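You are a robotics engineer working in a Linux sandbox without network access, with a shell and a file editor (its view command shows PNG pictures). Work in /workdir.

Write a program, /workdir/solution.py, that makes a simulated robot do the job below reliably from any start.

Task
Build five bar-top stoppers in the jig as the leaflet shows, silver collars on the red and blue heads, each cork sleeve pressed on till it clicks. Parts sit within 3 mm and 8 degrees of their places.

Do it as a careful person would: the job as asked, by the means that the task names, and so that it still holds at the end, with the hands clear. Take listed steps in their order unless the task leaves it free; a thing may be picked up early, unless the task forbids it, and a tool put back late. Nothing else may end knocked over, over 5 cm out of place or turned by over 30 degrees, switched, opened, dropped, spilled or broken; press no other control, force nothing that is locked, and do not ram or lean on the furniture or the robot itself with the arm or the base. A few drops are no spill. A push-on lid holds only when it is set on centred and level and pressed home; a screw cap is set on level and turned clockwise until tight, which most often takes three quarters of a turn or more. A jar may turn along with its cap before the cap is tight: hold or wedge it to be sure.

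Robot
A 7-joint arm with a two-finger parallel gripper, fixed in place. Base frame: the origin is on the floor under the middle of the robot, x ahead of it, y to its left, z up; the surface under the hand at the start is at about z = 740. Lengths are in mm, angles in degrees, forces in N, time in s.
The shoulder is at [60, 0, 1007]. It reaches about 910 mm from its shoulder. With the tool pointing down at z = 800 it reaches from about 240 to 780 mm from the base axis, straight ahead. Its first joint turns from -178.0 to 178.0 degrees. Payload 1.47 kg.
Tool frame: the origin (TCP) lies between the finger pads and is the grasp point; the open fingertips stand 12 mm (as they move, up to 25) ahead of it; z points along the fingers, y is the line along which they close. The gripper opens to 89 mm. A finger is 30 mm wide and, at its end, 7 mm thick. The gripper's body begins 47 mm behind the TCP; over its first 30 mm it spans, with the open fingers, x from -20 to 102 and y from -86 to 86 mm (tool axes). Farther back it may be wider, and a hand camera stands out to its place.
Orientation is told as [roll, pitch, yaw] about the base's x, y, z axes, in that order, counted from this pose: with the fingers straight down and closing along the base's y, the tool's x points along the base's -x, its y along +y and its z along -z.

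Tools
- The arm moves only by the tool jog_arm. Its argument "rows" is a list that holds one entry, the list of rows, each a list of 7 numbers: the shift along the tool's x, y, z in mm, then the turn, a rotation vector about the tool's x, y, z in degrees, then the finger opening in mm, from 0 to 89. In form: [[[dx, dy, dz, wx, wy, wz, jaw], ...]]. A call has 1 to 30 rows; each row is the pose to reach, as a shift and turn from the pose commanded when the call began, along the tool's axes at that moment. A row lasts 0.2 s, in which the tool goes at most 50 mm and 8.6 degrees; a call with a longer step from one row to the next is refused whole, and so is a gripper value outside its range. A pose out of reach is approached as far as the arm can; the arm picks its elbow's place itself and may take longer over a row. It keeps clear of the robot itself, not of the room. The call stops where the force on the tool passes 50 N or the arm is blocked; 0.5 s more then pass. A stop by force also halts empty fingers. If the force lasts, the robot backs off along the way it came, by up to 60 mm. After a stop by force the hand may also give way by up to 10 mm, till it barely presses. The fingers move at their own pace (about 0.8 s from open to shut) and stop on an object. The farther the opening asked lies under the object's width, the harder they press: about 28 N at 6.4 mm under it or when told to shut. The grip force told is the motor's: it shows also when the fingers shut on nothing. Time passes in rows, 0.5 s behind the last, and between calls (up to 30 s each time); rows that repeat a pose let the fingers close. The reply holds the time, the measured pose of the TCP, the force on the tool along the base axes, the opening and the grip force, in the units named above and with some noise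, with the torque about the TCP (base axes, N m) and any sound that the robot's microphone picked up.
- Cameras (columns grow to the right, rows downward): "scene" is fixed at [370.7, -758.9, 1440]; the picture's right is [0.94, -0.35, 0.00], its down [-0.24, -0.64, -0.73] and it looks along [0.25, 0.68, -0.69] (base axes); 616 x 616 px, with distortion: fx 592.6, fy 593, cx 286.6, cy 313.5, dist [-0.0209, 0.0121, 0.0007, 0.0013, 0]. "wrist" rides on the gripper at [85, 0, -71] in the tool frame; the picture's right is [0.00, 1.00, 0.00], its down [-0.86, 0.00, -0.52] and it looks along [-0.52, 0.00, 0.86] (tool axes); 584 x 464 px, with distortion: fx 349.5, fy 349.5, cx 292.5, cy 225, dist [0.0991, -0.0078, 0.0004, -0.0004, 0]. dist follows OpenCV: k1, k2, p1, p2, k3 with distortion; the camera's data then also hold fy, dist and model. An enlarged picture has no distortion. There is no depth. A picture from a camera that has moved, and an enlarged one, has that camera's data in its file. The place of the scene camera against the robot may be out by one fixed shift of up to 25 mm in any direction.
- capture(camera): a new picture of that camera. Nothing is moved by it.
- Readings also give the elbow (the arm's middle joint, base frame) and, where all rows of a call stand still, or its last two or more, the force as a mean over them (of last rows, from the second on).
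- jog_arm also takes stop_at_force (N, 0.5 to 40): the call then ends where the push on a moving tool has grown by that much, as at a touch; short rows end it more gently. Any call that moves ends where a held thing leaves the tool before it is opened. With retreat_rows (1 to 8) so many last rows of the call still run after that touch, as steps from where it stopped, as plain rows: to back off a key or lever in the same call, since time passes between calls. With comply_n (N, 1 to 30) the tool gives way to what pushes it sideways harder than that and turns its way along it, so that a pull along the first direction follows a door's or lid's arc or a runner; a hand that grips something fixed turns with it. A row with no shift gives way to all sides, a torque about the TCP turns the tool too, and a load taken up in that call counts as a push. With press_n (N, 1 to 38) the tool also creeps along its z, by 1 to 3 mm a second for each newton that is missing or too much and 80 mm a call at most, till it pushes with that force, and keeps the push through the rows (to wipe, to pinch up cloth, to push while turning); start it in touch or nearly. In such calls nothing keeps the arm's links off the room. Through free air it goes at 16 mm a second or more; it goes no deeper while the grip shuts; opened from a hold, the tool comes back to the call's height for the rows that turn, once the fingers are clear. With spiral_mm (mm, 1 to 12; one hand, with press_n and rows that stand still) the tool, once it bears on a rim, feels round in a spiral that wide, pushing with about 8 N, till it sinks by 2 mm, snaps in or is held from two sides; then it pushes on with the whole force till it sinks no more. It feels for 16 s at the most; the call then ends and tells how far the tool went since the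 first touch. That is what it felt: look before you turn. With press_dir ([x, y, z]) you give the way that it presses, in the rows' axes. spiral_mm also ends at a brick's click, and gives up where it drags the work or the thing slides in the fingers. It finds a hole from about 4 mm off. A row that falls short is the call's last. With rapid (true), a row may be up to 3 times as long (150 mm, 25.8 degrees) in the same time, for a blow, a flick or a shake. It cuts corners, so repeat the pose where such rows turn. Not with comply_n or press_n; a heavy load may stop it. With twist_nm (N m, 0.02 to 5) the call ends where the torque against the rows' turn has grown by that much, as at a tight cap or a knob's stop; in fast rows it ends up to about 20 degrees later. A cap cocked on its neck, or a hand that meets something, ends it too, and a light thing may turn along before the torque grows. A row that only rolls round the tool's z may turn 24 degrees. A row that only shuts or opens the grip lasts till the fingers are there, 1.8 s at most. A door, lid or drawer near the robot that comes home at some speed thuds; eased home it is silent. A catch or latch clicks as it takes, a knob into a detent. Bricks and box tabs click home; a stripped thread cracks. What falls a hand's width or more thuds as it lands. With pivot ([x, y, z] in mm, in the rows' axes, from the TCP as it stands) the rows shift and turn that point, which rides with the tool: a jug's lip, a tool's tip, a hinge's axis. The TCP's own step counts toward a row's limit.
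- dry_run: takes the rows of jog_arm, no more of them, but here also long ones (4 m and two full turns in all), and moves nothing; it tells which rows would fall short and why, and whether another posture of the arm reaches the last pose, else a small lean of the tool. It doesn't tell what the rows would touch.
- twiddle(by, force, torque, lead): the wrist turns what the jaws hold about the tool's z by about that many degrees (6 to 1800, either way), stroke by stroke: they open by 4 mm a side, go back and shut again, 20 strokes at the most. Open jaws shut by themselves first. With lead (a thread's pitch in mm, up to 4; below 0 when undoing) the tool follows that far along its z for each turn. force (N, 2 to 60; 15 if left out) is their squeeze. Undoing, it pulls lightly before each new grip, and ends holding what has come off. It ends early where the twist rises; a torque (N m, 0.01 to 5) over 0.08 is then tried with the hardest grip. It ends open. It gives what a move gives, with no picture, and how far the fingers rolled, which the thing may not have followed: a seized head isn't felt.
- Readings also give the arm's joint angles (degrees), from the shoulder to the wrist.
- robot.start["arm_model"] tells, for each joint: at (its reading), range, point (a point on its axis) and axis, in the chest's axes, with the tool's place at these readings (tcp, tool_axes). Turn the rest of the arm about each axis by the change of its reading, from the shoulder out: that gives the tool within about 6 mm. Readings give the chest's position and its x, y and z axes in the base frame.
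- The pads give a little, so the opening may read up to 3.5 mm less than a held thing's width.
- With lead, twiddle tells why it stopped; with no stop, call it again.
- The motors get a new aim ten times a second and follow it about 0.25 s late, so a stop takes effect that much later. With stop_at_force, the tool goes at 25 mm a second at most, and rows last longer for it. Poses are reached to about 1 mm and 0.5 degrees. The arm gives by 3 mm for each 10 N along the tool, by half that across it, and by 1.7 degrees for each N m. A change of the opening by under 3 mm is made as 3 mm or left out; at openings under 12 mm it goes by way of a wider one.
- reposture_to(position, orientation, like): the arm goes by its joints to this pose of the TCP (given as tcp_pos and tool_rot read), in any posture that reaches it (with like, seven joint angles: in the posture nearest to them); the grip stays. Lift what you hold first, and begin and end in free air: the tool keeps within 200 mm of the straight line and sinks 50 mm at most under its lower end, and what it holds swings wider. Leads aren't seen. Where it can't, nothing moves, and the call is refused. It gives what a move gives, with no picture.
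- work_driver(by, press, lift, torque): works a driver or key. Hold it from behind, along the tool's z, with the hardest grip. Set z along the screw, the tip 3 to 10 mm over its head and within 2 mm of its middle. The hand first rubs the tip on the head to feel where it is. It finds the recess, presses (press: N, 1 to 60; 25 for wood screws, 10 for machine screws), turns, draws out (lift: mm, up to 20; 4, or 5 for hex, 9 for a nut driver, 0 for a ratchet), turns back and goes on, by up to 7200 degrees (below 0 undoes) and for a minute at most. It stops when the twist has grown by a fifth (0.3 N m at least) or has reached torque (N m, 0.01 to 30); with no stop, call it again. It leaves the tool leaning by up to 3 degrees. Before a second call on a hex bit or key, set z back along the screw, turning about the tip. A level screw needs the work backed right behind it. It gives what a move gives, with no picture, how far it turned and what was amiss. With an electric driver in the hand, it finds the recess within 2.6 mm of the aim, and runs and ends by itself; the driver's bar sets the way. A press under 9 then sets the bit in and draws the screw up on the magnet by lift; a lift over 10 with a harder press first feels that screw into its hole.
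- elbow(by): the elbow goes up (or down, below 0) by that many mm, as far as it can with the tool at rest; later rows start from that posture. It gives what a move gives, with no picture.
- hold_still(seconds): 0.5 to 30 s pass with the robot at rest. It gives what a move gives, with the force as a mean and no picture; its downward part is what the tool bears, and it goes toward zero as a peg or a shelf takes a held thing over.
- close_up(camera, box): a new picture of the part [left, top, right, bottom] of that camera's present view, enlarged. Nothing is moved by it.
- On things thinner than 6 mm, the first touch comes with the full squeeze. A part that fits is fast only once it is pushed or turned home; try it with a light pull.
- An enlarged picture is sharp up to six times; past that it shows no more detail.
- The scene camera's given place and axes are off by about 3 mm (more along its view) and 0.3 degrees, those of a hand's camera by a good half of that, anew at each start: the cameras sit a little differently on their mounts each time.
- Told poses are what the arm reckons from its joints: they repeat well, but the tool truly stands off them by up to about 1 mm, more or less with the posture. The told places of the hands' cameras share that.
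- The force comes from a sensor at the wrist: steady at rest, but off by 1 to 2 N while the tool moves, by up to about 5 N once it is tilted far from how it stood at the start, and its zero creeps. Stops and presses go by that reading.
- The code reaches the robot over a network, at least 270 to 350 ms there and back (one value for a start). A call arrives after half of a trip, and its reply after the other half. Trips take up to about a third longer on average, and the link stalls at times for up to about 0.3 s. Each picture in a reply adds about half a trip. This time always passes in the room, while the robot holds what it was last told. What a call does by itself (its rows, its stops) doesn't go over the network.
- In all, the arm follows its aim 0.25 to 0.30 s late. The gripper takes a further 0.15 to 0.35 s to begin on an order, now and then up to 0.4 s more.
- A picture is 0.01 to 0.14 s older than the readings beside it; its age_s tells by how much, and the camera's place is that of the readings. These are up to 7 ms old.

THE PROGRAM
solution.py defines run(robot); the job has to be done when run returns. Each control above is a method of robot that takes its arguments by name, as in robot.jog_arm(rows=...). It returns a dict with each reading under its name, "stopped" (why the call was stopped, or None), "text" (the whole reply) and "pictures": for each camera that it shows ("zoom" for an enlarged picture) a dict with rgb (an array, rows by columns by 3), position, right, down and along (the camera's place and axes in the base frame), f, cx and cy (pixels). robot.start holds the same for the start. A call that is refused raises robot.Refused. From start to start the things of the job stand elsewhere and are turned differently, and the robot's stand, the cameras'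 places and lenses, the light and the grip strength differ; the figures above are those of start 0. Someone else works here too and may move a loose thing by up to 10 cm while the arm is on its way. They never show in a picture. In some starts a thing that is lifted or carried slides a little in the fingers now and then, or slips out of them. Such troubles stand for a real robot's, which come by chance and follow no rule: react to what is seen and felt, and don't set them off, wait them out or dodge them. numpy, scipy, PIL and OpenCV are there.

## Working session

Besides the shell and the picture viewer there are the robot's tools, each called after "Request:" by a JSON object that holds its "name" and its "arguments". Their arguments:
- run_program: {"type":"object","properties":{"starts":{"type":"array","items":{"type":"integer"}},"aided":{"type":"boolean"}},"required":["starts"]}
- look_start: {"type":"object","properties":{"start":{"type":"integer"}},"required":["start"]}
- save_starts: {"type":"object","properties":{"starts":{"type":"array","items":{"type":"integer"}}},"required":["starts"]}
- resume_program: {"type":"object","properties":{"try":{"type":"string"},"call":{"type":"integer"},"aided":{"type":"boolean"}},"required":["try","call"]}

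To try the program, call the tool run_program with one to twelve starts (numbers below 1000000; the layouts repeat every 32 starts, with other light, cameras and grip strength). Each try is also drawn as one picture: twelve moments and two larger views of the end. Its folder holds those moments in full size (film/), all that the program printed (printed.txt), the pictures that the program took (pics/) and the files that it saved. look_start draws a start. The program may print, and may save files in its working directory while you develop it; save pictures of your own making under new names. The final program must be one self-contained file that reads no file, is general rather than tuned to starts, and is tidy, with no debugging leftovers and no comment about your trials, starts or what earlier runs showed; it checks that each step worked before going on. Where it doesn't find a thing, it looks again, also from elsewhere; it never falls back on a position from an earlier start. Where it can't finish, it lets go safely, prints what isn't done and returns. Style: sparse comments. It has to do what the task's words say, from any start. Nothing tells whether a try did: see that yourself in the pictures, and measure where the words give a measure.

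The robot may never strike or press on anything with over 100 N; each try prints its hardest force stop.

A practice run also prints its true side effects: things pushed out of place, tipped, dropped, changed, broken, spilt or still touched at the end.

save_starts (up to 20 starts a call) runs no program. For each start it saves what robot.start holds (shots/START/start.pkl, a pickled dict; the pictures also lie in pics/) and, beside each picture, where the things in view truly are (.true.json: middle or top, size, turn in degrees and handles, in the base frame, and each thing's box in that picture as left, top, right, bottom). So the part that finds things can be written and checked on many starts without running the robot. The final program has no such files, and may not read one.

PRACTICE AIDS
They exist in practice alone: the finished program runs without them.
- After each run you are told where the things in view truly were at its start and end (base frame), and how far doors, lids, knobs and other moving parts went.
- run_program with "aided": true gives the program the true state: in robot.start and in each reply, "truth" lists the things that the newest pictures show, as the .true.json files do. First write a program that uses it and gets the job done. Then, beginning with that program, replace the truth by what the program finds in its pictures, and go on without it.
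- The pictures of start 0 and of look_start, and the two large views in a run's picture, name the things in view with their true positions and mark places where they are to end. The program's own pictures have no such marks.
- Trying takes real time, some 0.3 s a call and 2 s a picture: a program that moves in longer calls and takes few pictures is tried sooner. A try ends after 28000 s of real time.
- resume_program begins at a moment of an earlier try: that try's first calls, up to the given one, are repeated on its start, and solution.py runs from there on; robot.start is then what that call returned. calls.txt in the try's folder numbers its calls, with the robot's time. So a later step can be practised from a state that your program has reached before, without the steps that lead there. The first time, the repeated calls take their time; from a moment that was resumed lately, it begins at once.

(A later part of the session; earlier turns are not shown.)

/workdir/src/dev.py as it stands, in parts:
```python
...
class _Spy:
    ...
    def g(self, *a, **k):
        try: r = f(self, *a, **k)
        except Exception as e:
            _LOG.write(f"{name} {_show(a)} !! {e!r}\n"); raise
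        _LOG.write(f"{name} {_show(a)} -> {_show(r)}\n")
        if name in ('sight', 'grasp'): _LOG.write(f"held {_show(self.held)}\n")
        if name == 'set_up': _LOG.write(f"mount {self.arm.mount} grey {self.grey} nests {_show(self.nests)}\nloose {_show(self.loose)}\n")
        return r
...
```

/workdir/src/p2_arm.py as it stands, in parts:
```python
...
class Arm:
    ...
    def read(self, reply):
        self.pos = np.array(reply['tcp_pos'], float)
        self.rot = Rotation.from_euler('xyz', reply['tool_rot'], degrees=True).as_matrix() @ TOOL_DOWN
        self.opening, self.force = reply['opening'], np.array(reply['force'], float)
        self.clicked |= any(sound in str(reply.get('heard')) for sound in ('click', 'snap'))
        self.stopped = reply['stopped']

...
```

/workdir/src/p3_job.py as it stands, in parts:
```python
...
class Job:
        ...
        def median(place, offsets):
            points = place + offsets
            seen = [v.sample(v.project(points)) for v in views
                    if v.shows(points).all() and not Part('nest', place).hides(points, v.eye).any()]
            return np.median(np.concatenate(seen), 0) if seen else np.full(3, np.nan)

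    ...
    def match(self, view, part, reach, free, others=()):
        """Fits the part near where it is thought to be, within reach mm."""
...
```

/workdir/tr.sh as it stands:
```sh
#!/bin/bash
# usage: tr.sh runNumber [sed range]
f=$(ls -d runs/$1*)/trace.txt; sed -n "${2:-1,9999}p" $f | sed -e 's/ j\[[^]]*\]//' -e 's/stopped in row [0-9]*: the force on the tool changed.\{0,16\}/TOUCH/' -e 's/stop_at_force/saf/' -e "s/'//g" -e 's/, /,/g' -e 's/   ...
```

Request:
{"name": "run_program", "arguments": {"starts": [1,4,5,6,7,8,9,10], "aided": true}}

```text
start 1: the program ran to its end; ended at 899 s after 388 calls; force stops 0; side effects: none; picture: runs/013_start1/film.png
truly, at the start (base frame, mm): stopper head middle [754.0, 369.0, 766.0], turned -95.0 degrees; stopper collar middle [781.0, 9.0, 744.0], turned -166.0 degrees; stopper head middle [674.0, 281.0, 766.0], turned -95.0 degrees; stopper collar middle [736.0, -206.0, 744.0], turned -124.0 degrees; stopper head middle [684.0, 405.0, 766.0], turned -95.0 degrees; stopper collar middle [734.0, -128.0, 744.0], turned -14.0 degrees; stopper head middle [749.0, 305.0, 766.0], turned -95.0 degrees; stopper collar middle [649.0, 178.0, 744.0], turned -55.0 degrees; stopper head middle [679.0, 343.0, 766.0], turned -95.0 degrees; stopper collar middle [692.0, -57.0, 744.0], turned 141.0 degrees; cork sleeve middle [550.0, -267.0, 756.0], turned -108.0 degrees; cork sleeve middle [531.0, -326.0, 756.0], turned -108.0 degrees; cork sleeve middle [512.0, -384.0, 756.0], turned -108.0 degrees; cork sleeve middle [609.0, -318.0, 756.0], turned -108.0 degrees; cork sleeve middle [590.0, -378.0, 756.0], turned -108.0 degrees; head tray middle [715.0, 340.0, 747.0], turned -95.0 degrees
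truly, at the end (base frame, mm): stopper head middle [635.0, 86.0, 776.0], turned -120.0 degrees; stopper collar middle [635.0, 86.0, 776.0], turned -105.0 degrees; stopper head middle [635.0, 28.0, 776.0], turned -116.0 degrees; stopper collar middle [635.0, 28.0, 776.0], turned -73.0 degrees; stopper head middle [635.0, -30.0, 776.0], turned -123.0 degrees; stopper collar middle [636.0, -146.0, 776.0], turned 46.0 degrees; stopper head middle [635.0, -88.0, 776.0], turned -113.0 degrees; stopper collar middle [635.0, -88.0, 776.0], turned -38.0 degrees; stopper head middle [635.0, -146.0, 776.0], turned -118.0 degrees; stopper collar middle [635.0, -30.0, 776.0], turned 162.0 degrees; cork sleeve middle [635.0, -146.0, 793.0], turned -113.0 degrees; cork sleeve middle [635.0, -30.0, 793.0], turned -142.0 degrees; cork sleeve middle [635.0, 86.0, 793.0], turned -109.0 degrees; cork sleeve middle [635.0, -88.0, 793.0], turned -73.0 degrees; cork sleeve middle [635.0, 28.0, 793.0], turned -110.0 degrees; head tray middle [715.0, 340.0, 747.0], turned -95.0 degrees

start 4: the program ran to its end; ended at 735 s after 325 calls; force stops 0; side effects: none; picture: runs/013_start4/film.png
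truly, at the start (base frame, mm): stopper head middle [545.0, 245.0, 766.0], turned -107.0 degrees; stopper collar middle [592.0, -347.0, 744.0], turned 121.0 degrees; stopper head middle [449.0, 175.0, 766.0], turned -107.0 degrees; stopper collar middle [765.0, 39.0, 744.0], turned 75.0 degrees; stopper head middle [484.0, 294.0, 766.0], turned -107.0 degrees; stopper collar middle [477.0, -132.0, 744.0], turned -21.0 degrees; stopper head middle [526.0, 183.0, 766.0], turned -107.0 degrees; stopper collar middle [432.0, -75.0, 744.0], turned -88.0 degrees; stopper head middle [466.0, 234.0, 766.0], turned -107.0 degrees; stopper collar middle [425.0, -304.0, 744.0], turned -83.0 degrees; cork sleeve middle [485.0, -442.0, 756.0], turned -87.0 degrees; cork sleeve middle [488.0, -504.0, 756.0], turned -87.0 degrees; cork sleeve middle [491.0, -566.0, 756.0], turned -87.0 degrees; cork sleeve middle [558.0, -469.0, 756.0], turned -87.0 degrees; cork sleeve middle [561.0, -533.0, 756.0], turned -87.0 degrees
truly, at the end (base frame, mm): stopper head middle [585.0, -14.0, 776.0], turned -132.0 degrees; stopper collar middle [585.0, -246.0, 776.0], turned 120.0 degrees; stopper head middle [585.0, -72.0, 776.0], turned -132.0 degrees; stopper collar middle [585.0, -72.0, 776.0], turned 32.0 degrees; stopper head middle [585.0, -130.0, 776.0], turned -134.0 degrees; stopper collar middle [585.0, -130.0, 776.0], turned 58.0 degrees; stopper head middle [585.0, -188.0, 776.0], turned -115.0 degrees; stopper collar middle [585.0, -188.0, 776.0], turned -36.0 degrees; stopper head middle [585.0, -246.0, 776.0], turned -121.0 degrees; stopper collar middle [585.0, -14.0, 776.0], turned -93.0 degrees; cork sleeve middle [585.0, -246.0, 793.0], turned -75.0 degrees; cork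 sleeve middle [585.0, -72.0, 793.0], turned -107.0 degrees; cork sleeve middle [585.0, -14.0, 793.0], turned -84.0 degrees; cork sleeve middle [585.0, -188.0, 793.0], turned -74.0 degrees; cork sleeve middle [585.0, -130.0, 793.0], turned -74.0 degrees; head tray middle [501.0, 224.0, 747.0], turned -107.0 degrees

start 5: the program ran to its end; ended at 773 s after 329 calls; force stops 0; side effects: none; picture: runs/013_start5/film.png
truly, at the start (base frame, mm): stopper head middle [530.0, 509.0, 766.0], turned -66.0 degrees; stopper collar middle [453.0, 185.0, 744.0], turned -167.0 degrees; stopper head middle [502.0, 394.0, 766.0], turned -66.0 degrees; stopper collar middle [773.0, -155.0, 744.0], turned 58.0 degrees; stopper head middle [452.0, 508.0, 766.0], turned -66.0 degrees; stopper collar middle [740.0, 349.0, 744.0], turned -156.0 degrees; stopper head middle [556.0, 451.0, 766.0], turned -66.0 degrees; stopper collar middle [666.0, 489.0, 744.0], turned 134.0 degrees; stopper head middle [477.0, 451.0, 766.0], turned -66.0 degrees; stopper collar middle [478.0, 79.0, 744.0], turned 110.0 degrees; cork sleeve middle [432.0, -145.0, 756.0], turned -60.0 degrees; cork sleeve middle [463.0, -198.0, 756.0], turned -60.0 degrees; cork sleeve middle [493.0, -252.0, 756.0], turned -60.0 degrees; cork sleeve middle [509.0, -135.0, 756.0], turned -60.0 degrees; cork sleeve middle [541.0, -190.0, 756.0], turned -60.0 degrees; sleeve tray middle [494.0, -180.0, 747.0], turned -60.0 degrees
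truly, at the end (base frame, mm): stopper head middle [585.0, 236.0, 776.0], turned -116.0 degrees; stopper collar middle [585.0, 236.0, 776.0], turned -141.0 degrees; stopper head middle [585.0, 178.0, 776.0], turned -93.0 degrees; stopper collar middle [585.0, 62.0, 776.0], turned 61.0 degrees; stopper head middle [585.0, 120.0, 776.0], turned -108.0 degrees; stopper collar middle [584.0, 4.0, 776.0], turned -156.0 degrees; stopper head middle [585.0, 62.0, 776.0], turned -107.0 degrees; stopper collar middle [585.0, 178.0, 776.0], turned 120.0 degrees; stopper head middle [585.0, 4.0, 776.0], turned -112.0 degrees; stopper collar middle [585.0, 120.0, 776.0], turned 162.0 degrees; cork sleeve middle [585.0, 178.0, 793.0], turned -88.0 degrees; cork sleeve middle [585.0, 62.0, 793.0], turned -74.0 degrees; cork sleeve middle [585.0, 4.0, 793.0], turned -72.0 degrees; cork sleeve middle [585.0, 236.0, 793.0], turned -70.0 degrees; cork sleeve middle [585.0, 120.0, 793.0], turned -38.0 degrees; sleeve tray middle [494.0, -180.0, 747.0], turned -60.0 degrees

start 6: the program ran to its end; ended at 718 s after 324 calls; force stops 0; side effects: none; picture: runs/013_start6/film.png
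truly, at the start (base frame, mm): stopper head middle [580.0, 324.0, 766.0], turned -65.0 degrees; stopper collar middle [517.0, -127.0, 744.0], turned -7.0 degrees; stopper head middle [554.0, 208.0, 766.0], turned -65.0 degrees; stopper collar middle [712.0, -48.0, 744.0], turned -32.0 degrees; stopper head middle [502.0, 321.0, 766.0], turned -65.0 degrees; stopper collar middle [722.0, 40.0, 744.0], turned -35.0 degrees; stopper head middle [607.0, 266.0, 766.0], turned -65.0 degrees; stopper collar middle [530.0, 1.0, 744.0], turned 49.0 degrees; stopper head middle [528.0, 265.0, 766.0], turned -65.0 degrees; stopper collar middle [433.0, -178.0, 744.0], turned 116.0 degrees; cork sleeve middle [541.0, -359.0, 756.0], turned -102.0 degrees; cork sleeve middle [528.0, -419.0, 756.0], turned -102.0 degrees; cork sleeve middle [515.0, -480.0, 756.0], turned -102.0 degrees; cork sleeve middle [605.0, -403.0, 756.0], turned -102.0 degrees; cork sleeve middle [592.0, -466.0, 756.0], turned -102.0 degrees
truly, at the end (base frame, mm): stopper head middle [635.0, 36.0, 776.0], turned -80.0 degrees; stopper collar middle [635.0, -196.0, 776.0], turned 49.0 degrees; stopper head middle [635.0, -22.0, 776.0], turned -91.0 degrees; stopper collar middle [634.0, -138.0, 776.0], turned 22.0 degrees; stopper head middle [635.0, -80.0, 776.0], turned -102.0 degrees; stopper collar middle [635.0, -80.0, 776.0], turned 0.0 degrees; stopper head middle [635.0, -138.0, 776.0], turned -90.0 degrees; stopper collar middle [635.0, -22.0, 776.0], turned 98.0 degrees; stopper head middle [635.0, -196.0, 776.0], turned -86.0 degrees; stopper collar middle [635.0, 35.0, 776.0], turned 174.0 degrees; cork sleeve middle [635.0, -196.0, 793.0], turned -111.0 degrees; cork sleeve middle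 [635.0, -80.0, 793.0], turned -109.0 degrees; cork sleeve middle [635.0, 36.0, 793.0], turned -126.0 degrees; cork sleeve middle [635.0, -138.0, 793.0], turned -111.0 degrees; cork sleeve middle [635.0, -22.0, 793.0], turned -108.0 degrees; leaflet middle [895.0, -51.0, 873.0], turned -80.0 degrees

start 7: the program ran to its end; ended at 728 s after 334 calls; force stops 0; side effects: none; picture: runs/013_start7/film.png
truly, at the start (base frame, mm): stopper head middle [522.0, 296.0, 766.0], turned -85.0 degrees; stopper collar middle [680.0, 60.0, 744.0], turned 76.0 degrees; stopper head middle [458.0, 196.0, 766.0], turned -85.0 degrees; stopper collar middle [432.0, -98.0, 744.0], turned -102.0 degrees; stopper head middle [447.0, 320.0, 766.0], turned -85.0 degrees; stopper collar middle [504.0, -9.0, 744.0], turned 0.0 degrees; stopper head middle [527.0, 232.0, 766.0], turned -85.0 degrees; stopper collar middle [689.0, -130.0, 744.0], turned 72.0 degrees; stopper head middle [453.0, 258.0, 766.0], turned -85.0 degrees; stopper collar middle [473.0, -196.0, 744.0], turned 24.0 degrees; cork sleeve middle [571.0, -364.0, 756.0], turned -105.0 degrees; cork sleeve middle [556.0, -424.0, 756.0], turned -105.0 degrees; cork sleeve middle [540.0, -484.0, 756.0], turned -105.0 degrees; cork sleeve middle [633.0, -411.0, 756.0], turned -105.0 degrees; cork sleeve middle [617.0, -473.0, 756.0], turned -105.0 degrees; head tray middle [488.0, 261.0, 747.0], turned -85.0 degrees
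truly, at the end (base frame, mm): stopper head middle [585.0, 36.0, 776.0], turned -120.0 degrees; stopper collar middle [585.0, 36.0, 776.0], turned 150.0 degrees; stopper head middle [585.0, -22.0, 776.0], turned -115.0 degrees; stopper collar middle [585.0, -22.0, 776.0], turned -57.0 degrees; stopper head middle [585.0, -80.0, 776.0], turned -120.0 degrees; stopper collar middle [585.0, -80.0, 776.0], turned 45.0 degrees; stopper head middle [585.0, -138.0, 776.0], turned -114.0 degrees; stopper collar middle [585.0, -138.0, 776.0], turned 135.0 degrees; stopper head middle [585.0, -196.0, 776.0], turned -120.0 degrees; stopper collar middle [584.0, -196.0, 776.0], turned 45.0 degrees; cork sleeve middle [585.0, -196.0, 793.0], turned -108.0 degrees; cork sleeve middle [585.0, -80.0, 793.0], turned -112.0 degrees; cork sleeve middle [585.0, 36.0, 793.0], turned -107.0 degrees; cork sleeve middle [585.0, -138.0, 793.0], turned -109.0 degrees; cork sleeve middle [585.0, -22.0, 793.0], turned -105.0 degrees; head tray middle [488.0, 261.0, 747.0], turned -85.0 degrees

start 8: the program ran to its end; ended at 751 s after 337 calls; force stops 0; side effects: none; picture: runs/013_start8/film.png
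truly, at the start (base frame, mm): stopper head middle [593.0, 297.0, 766.0], turned -123.0 degrees; stopper collar middle [782.0, -215.0, 744.0], turned 154.0 degrees; stopper head middle [481.0, 257.0, 766.0], turned -123.0 degrees; stopper collar middle [790.0, 176.0, 744.0], turned 96.0 degrees; stopper head middle [548.0, 361.0, 766.0], turned -123.0 degrees; stopper collar middle [724.0, 305.0, 744.0], turned 59.0 degrees; stopper head middle [558.0, 243.0, 766.0], turned -123.0 degrees; stopper collar middle [703.0, 93.0, 744.0], turned -124.0 degrees; stopper head middle [515.0, 309.0, 766.0], turned -123.0 degrees; stopper collar middle [494.0, -9.0, 744.0], turned 132.0 degrees; cork sleeve middle [544.0, -337.0, 756.0], turned -65.0 degrees; cork sleeve middle [571.0, -393.0, 756.0], turned -65.0 degrees; cork sleeve middle [598.0, -449.0, 756.0], turned -65.0 degrees; cork sleeve middle [622.0, -333.0, 756.0], turned -65.0 degrees; cork sleeve middle [650.0, -391.0, 756.0], turned -65.0 degrees
truly, at the end (base frame, mm): stopper head middle [635.0, 86.0, 776.0], turned -140.0 degrees; stopper collar middle [635.0, -30.0, 776.0], turned -158.0 degrees; stopper head middle [635.0, 28.0, 776.0], turned -143.0 degrees; stopper collar middle [635.0, -88.0, 776.0], turned 117.0 degrees; stopper head middle [635.0, -30.0, 776.0], turned -147.0 degrees; stopper collar middle [635.0, -146.0, 776.0], turned 72.0 degrees; stopper head middle [635.0, -88.0, 776.0], turned -138.0 degrees; stopper collar middle [635.0, 28.0, 776.0], turned -140.0 degrees; stopper head middle [635.0, -146.0, 776.0], turned -157.0 degrees; stopper collar middle [634.0, 86.0, 776.0], turned 121.0 degrees; cork sleeve middle [635.0, 28.0, 793.0], turned -75.0 degrees; cork sleeve middle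 [635.0, -88.0, 793.0], turned -76.0 degrees; cork sleeve middle [635.0, -146.0, 793.0], turned -67.0 degrees; cork sleeve middle [635.0, 86.0, 793.0], turned -70.0 degrees; cork sleeve middle [635.0, -30.0, 793.0], turned -71.0 degrees; sleeve tray middle [603.0, -378.0, 747.0], turned -65.0 degrees

start 9: the program ran to its end; ended at 741 s after 333 calls; force stops 0; side effects: none; picture: runs/013_start9/film.png
truly, at the start (base frame, mm): stopper head middle [603.0, 292.0, 766.0], turned -102.0 degrees; stopper collar middle [485.0, -42.0, 744.0], turned 59.0 degrees; stopper head middle [513.0, 215.0, 766.0], turned -102.0 degrees; stopper collar middle [735.0, -338.0, 744.0], turned 75.0 degrees; stopper head middle [539.0, 337.0, 766.0], turned -102.0 degrees; stopper collar middle [744.0, 174.0, 744.0], turned -10.0 degrees; stopper head middle [590.0, 230.0, 766.0], turned -102.0 degrees; stopper collar middle [768.0, -130.0, 744.0], turned 23.0 degrees; stopper head middle [526.0, 276.0, 766.0], turned -102.0 degrees; stopper collar middle [743.0, -228.0, 744.0], turned -151.0 degrees; cork sleeve middle [560.0, -351.0, 756.0], turned -110.0 degrees; cork sleeve middle [539.0, -409.0, 756.0], turned -110.0 degrees; cork sleeve middle [518.0, -467.0, 756.0], turned -110.0 degrees; cork sleeve middle [618.0, -403.0, 756.0], turned -110.0 degrees; cork sleeve middle [596.0, -464.0, 756.0], turned -110.0 degrees; head tray middle [561.0, 268.0, 747.0], turned -102.0 degrees
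truly, at the end (base frame, mm): stopper head middle [635.0, 36.0, 776.0], turned -119.0 degrees; stopper collar middle [635.0, -80.0, 776.0], turned 106.0 degrees; stopper head middle [635.0, -22.0, 776.0], turned -119.0 degrees; stopper collar middle [635.0, -22.0, 776.0], turned 133.0 degrees; stopper head middle [635.0, -80.0, 776.0], turned -124.0 degrees; stopper collar middle [635.0, 36.0, 776.0], turned 17.0 degrees; stopper head middle [635.0, -138.0, 776.0], turned -112.0 degrees; stopper collar middle [635.0, -138.0, 776.0], turned 6.0 degrees; stopper head middle [635.0, -196.0, 776.0], turned -117.0 degrees; stopper collar middle [635.0, -195.0, 776.0], turned -69.0 degrees; cork sleeve middle [635.0, -196.0, 793.0], turned -110.0 degrees; cork sleeve middle [635.0, -80.0, 793.0], turned -110.0 degrees; cork sleeve middle [635.0, 36.0, 793.0], turned -123.0 degrees; cork sleeve middle [635.0, -138.0, 793.0], turned -110.0 degrees; cork sleeve middle [635.0, -22.0, 793.0], turned -108.0 degrees; head tray middle [561.0, 268.0, 747.0], turned -102.0 degrees

start 10: the program ran to its end; ended at 751 s after 345 calls; force stops 0; side effects: none; picture: runs/013_start10/film.png
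truly, at the start (base frame, mm): stopper head middle [610.0, 250.0, 766.0], turned -110.0 degrees; stopper collar middle [738.0, 150.0, 744.0], turned 87.0 degrees; stopper head middle [510.0, 186.0, 766.0], turned -110.0 degrees; stopper collar middle [487.0, -69.0, 744.0], turned 120.0 degrees; stopper head middle [552.0, 303.0, 766.0], turned -110.0 degrees; stopper collar middle [736.0, -73.0, 744.0], turned 87.0 degrees; stopper head middle [588.0, 190.0, 766.0], turned -110.0 degrees; stopper collar middle [436.0, -224.0, 744.0], turned 53.0 degrees; stopper head middle [531.0, 244.0, 766.0], turned -110.0 degrees; stopper collar middle [654.0, 64.0, 744.0], turned -2.0 degrees; cork sleeve middle [481.0, -339.0, 756.0], turned -108.0 degrees; cork sleeve middle [462.0, -398.0, 756.0], turned -108.0 degrees; cork sleeve middle [443.0, -457.0, 756.0], turned -108.0 degrees; cork sleeve middle [540.0, -389.0, 756.0], turned -108.0 degrees; cork sleeve middle [521.0, -450.0, 756.0], turned -108.0 degrees; sleeve tray middle [496.0, -409.0, 747.0], turned -108.0 degrees
truly, at the end (base frame, mm): stopper head middle [585.0, 36.0, 776.0], turned -131.0 degrees; stopper collar middle [585.0, -196.0, 776.0], turned 105.0 degrees; stopper head middle [585.0, -22.0, 776.0], turned -113.0 degrees; stopper collar middle [585.0, -22.0, 776.0], turned 120.0 degrees; stopper head middle [585.0, -80.0, 776.0], turned -147.0 degrees; stopper collar middle [585.0, 36.0, 776.0], turned 35.0 degrees; stopper head middle [585.0, -138.0, 776.0], turned -125.0 degrees; stopper collar middle [584.0, -138.0, 776.0], turned 55.0 degrees; stopper head middle [585.0, -196.0, 776.0], turned -128.0 degrees; stopper collar middle [585.0, -80.0, 776.0], turned -37.0 degrees; cork sleeve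 middle [585.0, 36.0, 793.0], turned -117.0 degrees; cork sleeve middle [585.0, -80.0, 793.0], turned -112.0 degrees; cork sleeve middle [585.0, -196.0, 793.0], turned -111.0 degrees; cork sleeve middle [585.0, -22.0, 793.0], turned -108.0 degrees; cork sleeve middle [585.0, -138.0, 793.0], turned -111.0 degrees; sleeve tray middle [496.0, -409.0, 747.0], turned -108.0 degrees
```

```bash
cd /workdir && cat > anom.py <<'EOF'
import sys, glob, re, numpy as np
def vec(s): return np.array([float(x) for x in s.split()])
for d in sorted(glob.glob(f'runs/{sys.argv[1]}*'), key=lambda d: int(d.split('start')[1])):
    L = open(d + '/trace.txt').read().split('\n'); out = []; call = 0; held = None; sights = 0; prev = ''
    for i, l in enumerate(L):
        m = re.match(r'  \[(\d+)\]', l)
        if m:
            call = m.group(1)
            st = re.search(r'stopped in row \d+: ([^{]*)', l)
            if st and not re.match('TOUCH|it sank|it snap', st.group(1)): out.append(f'@{call} STOP {st.group(1)[:70]}')
            h = re.search(r"'heard': '([^']*)'", l)
            if h and h.group(1) != 'snap': out.append(f'@{call} heard {h.group(1)}')
        elif l.startswith('held <'):
            m = re.match(r'held <(\w+) \w+ \[(.*?)\] ax\[(.*?)\] s(\S+)>', l); p, a = vec(m.group(2)), vec(m.group(3))
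            if prev.startswith('grasp'): sights = 0
            else:
                sights += 1
                if sights > 1: out.append(f'@{call} resight {m.group(1)}')
                if np.linalg.norm(p - held[0]) > 1 or np.linalg.norm(a - held[1]) > .04: out.append(f'@{call} slide {m.group(1)} {np.round(p - held[0], 1)} {np.degrees(np.arcsin(np.cross(held[1], a)[1])):.0f}deg')
            held = p, a
        elif l.startswith('fit_held') and float(re.search(r' s(\S+)>', l).group(1)) < 0.65: out.append(f'@{call} weak {l[19:32]} {l[-6:]}')
        elif '!!' in l or (re.match('grasp|insert|check', l) and re.search('-> (False|None)', l)) or re.match('push_top|put_down|stand_up|lay', l): out.append(f"@{call} {l.split()[0]} {re.sub(r'[<(]', '', ' '.join(l.split()[1:3]))} {l.split('!!' if '!!' in l else '->')[-1][:50]}")
        prev = l
    T = '\n'.join(L); g = re.findall(r' g(\d\d\.\d)', T)
    print(d[5:], f"grip {np.median([float(x) for x in g]) if g else 0:.0f} spirals {T.count('spiral_mm')} snaps {T.count('snap')} repos {T.count(' repo ')} |", '; '.join(out), '|', open(d + '/printed.txt').read().strip()[:200])
EOF
python3 anom.py 013
```

```text
013_start1 grip 21 spirals 19 snaps 5 repos 10 | @142 resight collar; @142 slide collar [-1.5 -0.  -0.6] -10deg; @187 resight collar; @187 slide collar [-3.5 -0.  -0.7] -14deg; @246 resight collar; @246 slide collar [-1.3 -0.  -1.1] -12deg; @283 push_top sleeve cork  None; @304 resight sleeve; @304 slide sleeve [ 1.2 -0.3 -1.7] -3deg | 
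013_start4 grip 28 spirals 6 snaps 5 repos 5 |  | 
013_start5 grip 28 spirals 8 snaps 5 repos 5 |  | 
013_start6 grip 28 spirals 7 snaps 5 repos 5 |  | 
013_start7 grip 28 spirals 15 snaps 5 repos 5 |  | 
013_start8 grip 28 spirals 5 snaps 5 repos 5 | @310 push_top sleeve cork  None | 
013_start9 grip 28 spirals 7 snaps 5 repos 5 |  | 
013_start10 grip 28 spirals 5 snaps 5 repos 10 | @120 STOP the held thing left the tool ; @120 insert nest black  Lost(); @122 check nest black  None | 
```

```bash
cd /workdir && ./tr.sh 013_start10 | grep -A42 "\[117\]" | grep -v "capture\|repo" | cut -c1-175 | head -36; echo; ./tr.sh 013_start1 | grep -A20 "\[135\]" | cut -c1-190
```

```text
 [117] t233.5 jog_ {saf: 3.5} p[653.7,63.8,770.9] r[0.1,22.6,-133.9] F[-0.3,-0.6,0.4] o40.0 g0.1 
 [118] t236.2 jog_ p[653.6,63.9,770.8] r[0.0,22.6,-133.9] F[-0.3,-0.6,0.3] o25.6 g27.3 
 [119] close_up true collar [654.0,65.0,744.0] tilt 0
 match@119 <collar gold [654.21 64.55 740.77] ax[0. 0. 1.] s0.93> d[-0.4 0.23 0. ]
fit_held (view) -> <collar gold [-9.81 0.22 27.74] ax[ 0.38 0. -0.93] s0.92>
fit_held (view) -> <collar gold [-9.81 0.22 27.74] ax[ 0.38 0. -0.93] s0.92>
grasp (<collar gold [655.22 64.86 741.72] ax[0. 0. 1.] s0.79>,view) -> True
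held <collar gold [-10.23 0.24 28.17] ax[ 0.38 0. -0.92] s0.93>
 [120] t239.0 jog_ p[654.1,62.8,851.0] r[0.1,22.4,-133.8] F[-0.2,-0.3,-0.2] o17.6 g0.1 stopped in row 7: the held thing left the tool 
insert (<nest black [585.16 36.73 754.76]>) !! Lost()
 [121] t242.0 jog_ p[585.1,36.5,845.3] r[-0.1,0.0,-179.7] F[0.1,-0.9,-0.2] o88.8 g0.0 
 [122] close_up true head [585.0,36.0,776.0] tilt 0
 match@122 <collar gold [589.48 38.43 772.76] ax[0. 0. 1.] s0.50> d[4.05 2.09 0. ]
check (<nest black [585.16 36.73 754.76]>,collar) -> None
 [123] t244.5 jog_ p[655.0,-72.5,849.2] r[0.0,19.8,174.1] F[-0.3,-0.5,0.0] o88.8 g0.0 
 [124] t246.6 jog_ p[728.8,-71.7,849.3] r[0.1,19.8,173.6] F[0.1,-0.6,0.0] o88.8 g0.0 
locate (collar,gold,[585.16 36.73 754.76]) -> (<collar gold [735.07 -72.49 738.49] ax[0. 0. 1.] s0.75>,view)
plan_grasp (<collar gold [735.07 -72.49 738.49] ax[0. 0. 1.] s0.75>,view) -> ([734.53 -73.23 768.2 ],<yaw 54 tilt 22.5>,40.0)
 [126] t253.3 jog_ p[734.3,-73.8,848.7] r[-0.1,22.5,-126.4] F[-0.2,-0.6,0.4] o40.0 g0.2 
 [127] t257.0 jog_ {saf: 4} p[735.0,-72.8,784.6] r[-0.1,22.4,-126.4] F[0.1,-0.3,-0.2] o40.0 g0.1 
 [128] close_up true collar [736.0,-73.0,744.0] tilt 0
 match@128 <collar gold [736.15 -72.97 741.52] ax[0. 0. 1.] s0.91> d[ 1.08 -0.48 3.03]
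 [129] t258.6 jog_ p[735.5,-73.9,785.1] r[0.0,22.5,-125.9] F[-0.1,0.0,0.2] o40.0 g0.0 
 [130] t260.5 jog_ {saf: 3.5} p[735.6,-73.8,770.3] r[-0.1,22.4,-125.9] F[-0.2,-0.6,0.2] o40.0 g0.0 
 [131] t263.1 jog_ p[736.0,-73.7,770.9] r[0.1,22.7,-125.8] F[0.4,-0.3,2.2] o26.4 g28.2 
 [132] close_up true collar [736.0,-73.0,744.0] tilt 0
 match@132 <collar gold [736.12 -73.85 740.77] ax[0. 0. 1.] s0.96> d[ 0.12 -0.68 0. ]
fit_held (view) -> <collar gold [-10.57 0.22 27.41] ax[ 0.38 0. -0.92] s0.95>
fit_held (view) -> <collar gold [-10.57 0.22 27.41] ax[ 0.38 0. -0.92] s0.95>
grasp (<collar gold [735.07 -72.49 738.49] ax[0. 0. 1.] s0.75>,view) -> True
held <collar gold [-11.09 0.22 27.94] ax[ 0.39 0. -0.92] s0.96>
 [133] t266.0 jog_ p[735.6,-74.2,850.6] r[0.1,22.7,-125.8] F[0.0,-0.5,-0.2] o26.4 g27.4 
 [134] t267.7 jog_ p[655.1,-73.4,850.4] r[0.1,22.7,-125.8] F[0.2,-0.4,0.2] o26.4 g27.2 
 [135] t270.8 jog_ p[585.1,36.3,850.4] r[0.1,22.9,179.9] F[0.1,-0.5,0.0] o26.4 g27.2 
 [136] close_up true collar [585.0,36.0,823.0] tilt 0
fit_held (view) -> <collar gold [-10.84 0.21 27.73] ax[ 0.38 0. -0.92] s0.94>
sed: read error on runs/013_start1: Is a directory
```

```bash
cd /workdir && sed -i 's#f=$(ls -d runs/$1\*)/trace.txt#f=runs/$1/trace.txt#' tr.sh && ./tr.sh 013_start1 | grep -A19 "\[134\]" | grep -v "^ match\|^sight" | cut -c1-210; echo;  ./tr.sh 013_start1 | grep -A17 "\[26[9]\]" | grep -v "^ match\|^sight" | cut -c1-150
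```

```text
 [134] t337.2 jog_ p[704.6,-127.5,850.9] r[-0.2,17.5,119.2] F[0.3,-0.8,0.4] o25.6 g19.2 
 [135] t340.5 jog_ p[635.3,-146.7,850.9] r[-0.1,17.7,179.8] F[0.9,-0.6,0.2] o25.6 g19.5 
 [136] close_up true collar [637.0,-147.0,824.0] tilt 0
fit_held (view) -> <collar gold [-9.17 -0.22 28.73] ax[ 0.3 -0.01 -0.95] s0.93>
held <collar gold [-8.9 -0.23 28.48] ax[ 0.3 -0.01 -0.95] s0.94>
 [137] t342.8 jog_ p[635.4,-146.0,834.9] r[-0.1,17.7,179.8] F[0.7,-0.9,0.4] o25.6 g19.4 
 [138] t344.8 jog_ {saf: 4} p[635.2,-146.7,827.3] r[-0.1,17.6,179.8] F[0.5,-0.8,0.1] o25.6 g19.1 stopped in row 6: TOUCH 
 [139] t348.2 jog_ {press_n: 8.4,spiral_mm: 2.5} p[634.4,-146.1,820.8] r[0.0,18.0,179.9] F[0.3,-0.9,0.8] o25.6 g19.7 stopped in row 10: it sank and bears again,or is held from two sides {mean force: [-1.31,-0.1
 [140] t350.1 jog_ p[634.8,-146.1,850.8] r[0.0,18.1,179.8] F[0.7,-0.6,0.0] o25.6 g19.6 
 [141] t351.6 jog_ p[635.5,-146.9,850.8] r[0.1,17.4,179.9] F[0.7,-1.0,0.2] o25.6 g19.5 
 [142] close_up true collar [636.0,-147.0,825.0] tilt 10
fit_held (view) -> <collar gold [-10.35 -0.25 27.81] ax[ 0.46 -0. -0.89] s0.93>
held <collar gold [-10.41 -0.25 27.9 ] ax[ 0.46 -0. -0.89] s0.93>
 [143] t353.9 jog_ p[631.5,-146.2,835.0] r[0.0,27.5,179.8] F[0.9,-1.3,-0.2] o25.6 g18.9 
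 [144] t356.2 jog_ {saf: 4} p[631.9,-146.3,826.0] r[0.0,27.4,179.8] F[0.6,-1.1,0.3] o25.6 g19.0 stopped in row 7: TOUCH 
 [145] t361.6 jog_ {press_n: 7.8,spiral_mm: 2.5} p[630.1,-145.4,801.0] r[0.3,27.9,179.9] F[1.0,-1.2,1.1] o25.6 g19.9 stopped in row 10: it sank and bears again,or is held from two sides {mean force: [-0.51,-1.1

 [269] t637.6 jog_ {press_n: 8.4,comply_n: 2} p[635.7,-146.0,813.7] r[0.2,0.5,179.7] F[-1.2,-0.3,8.2] o20.0 g19.8 {mean force: [-1.63,-0.01,7.49]}
 [270] t640.5 jog_ {press_n: 15.4,comply_n: 2} p[635.7,-146.0,813.1] r[0.3,1.1,179.7] F[-1.0,0.0,14.5] o20.0 g19.3 {mean force: [-2.32,-0.1,13.85]}
 [271] t643.4 jog_ {press_n: 22.4,comply_n: 2} p[636.0,-146.0,808.2] r[0.5,1.2,179.7] F[-0.9,-0.2,21.1] o19.2 g16.6 {mean force: [-1.81,0.17,19.91]}
 [272] t646.3 jog_ {press_n: 2.4,comply_n: 2} p[634.7,-145.5,808.6] r[0.3,1.0,179.7] F[2.5,-0.2,3.2] o19.2 g16.1 {mean force: [3.25,-0.53,5.27]}
 [273] t648.2 jog_ p[633.6,-145.4,806.6] r[0.4,0.5,179.7] F[0.4,-0.3,0.4] o28.8 g0.2 
insert (<nest green [ 635.09 -145.62 754.92]>) -> True
 [274] t649.7 jog_ p[632.7,-144.9,846.3] r[0.4,0.5,179.7] F[0.5,-0.3,-0.1] o28.8 g0.2 
 [275] t651.7 jog_ p[635.6,-145.4,846.1] r[0.1,0.1,179.7] F[0.4,-0.6,0.2] o88.8 g0.1 
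 [276] close_up true sleeve [635.0,-146.0,794.0] tilt 0
check (<nest green [ 635.09 -145.62 754.92]>,sleeve) -> <sleeve cork [ 633.46 -145.78 780.92] ax[0. 0. 1.] s0.91>
 [277] t653.8 jog_ p[633.4,-145.7,845.8] r[0.1,0.1,179.7] F[0.6,-0.2,0.1] o9.6 g2.2 
 [278] t657.0 jog_ {saf: 4} p[634.0,-145.9,830.7] r[0.1,0.0,179.7] F[0.2,0.1,1.3] o0.0 g22.0 stopped in row 11: TOUCH 
 [279] t659.9 jog_ {press_n: 8.1,comply_n: 2} p[634.7,-146.3,830.3] r[0.2,0.3,179.7] F[-1.6,0.9,8.6] o0.0 g22.3 {mean force: [-1.44,0.33,7.16]}
 [280] t662.8 jog_ {press_n: 15.1,comply_n: 2} p[635.1,-146.3,830.0] r[0.3,0.1,179.6] F[-2.1,0.9,15.3] o0.0 g21.9 {mean force: [-2.53,0.82,14.13]}
 [281] t665.7 jog_ {press_n: 22.1,comply_n: 2} p[634.4,-146.2,829.8] r[0.5,0.6,179.6] F[-1.4,0.6,21.9] o0.0 g22.1 {mean force: [-2.43,0.83,20.96]}
 [282] t668.6 jog_ {press_n: 30.1,comply_n: 2} p[633.9,-146.1,828.4] r[0.3,0.6,179.6] F[-0.2,0.1,28.7] o0.0 g21.7 {mean force: [-1.95,0.5,28.21],heard
 [283] t671.5 jog_ {press_n: 2.1,comply_n: 2} p[628.1,-144.8,831.4] r[-0.2,-0.5,179.7] F[1.4,-0.1,2.7] o0.0 g22.2 {mean force: [2.27,-0.33,7.07]}
```

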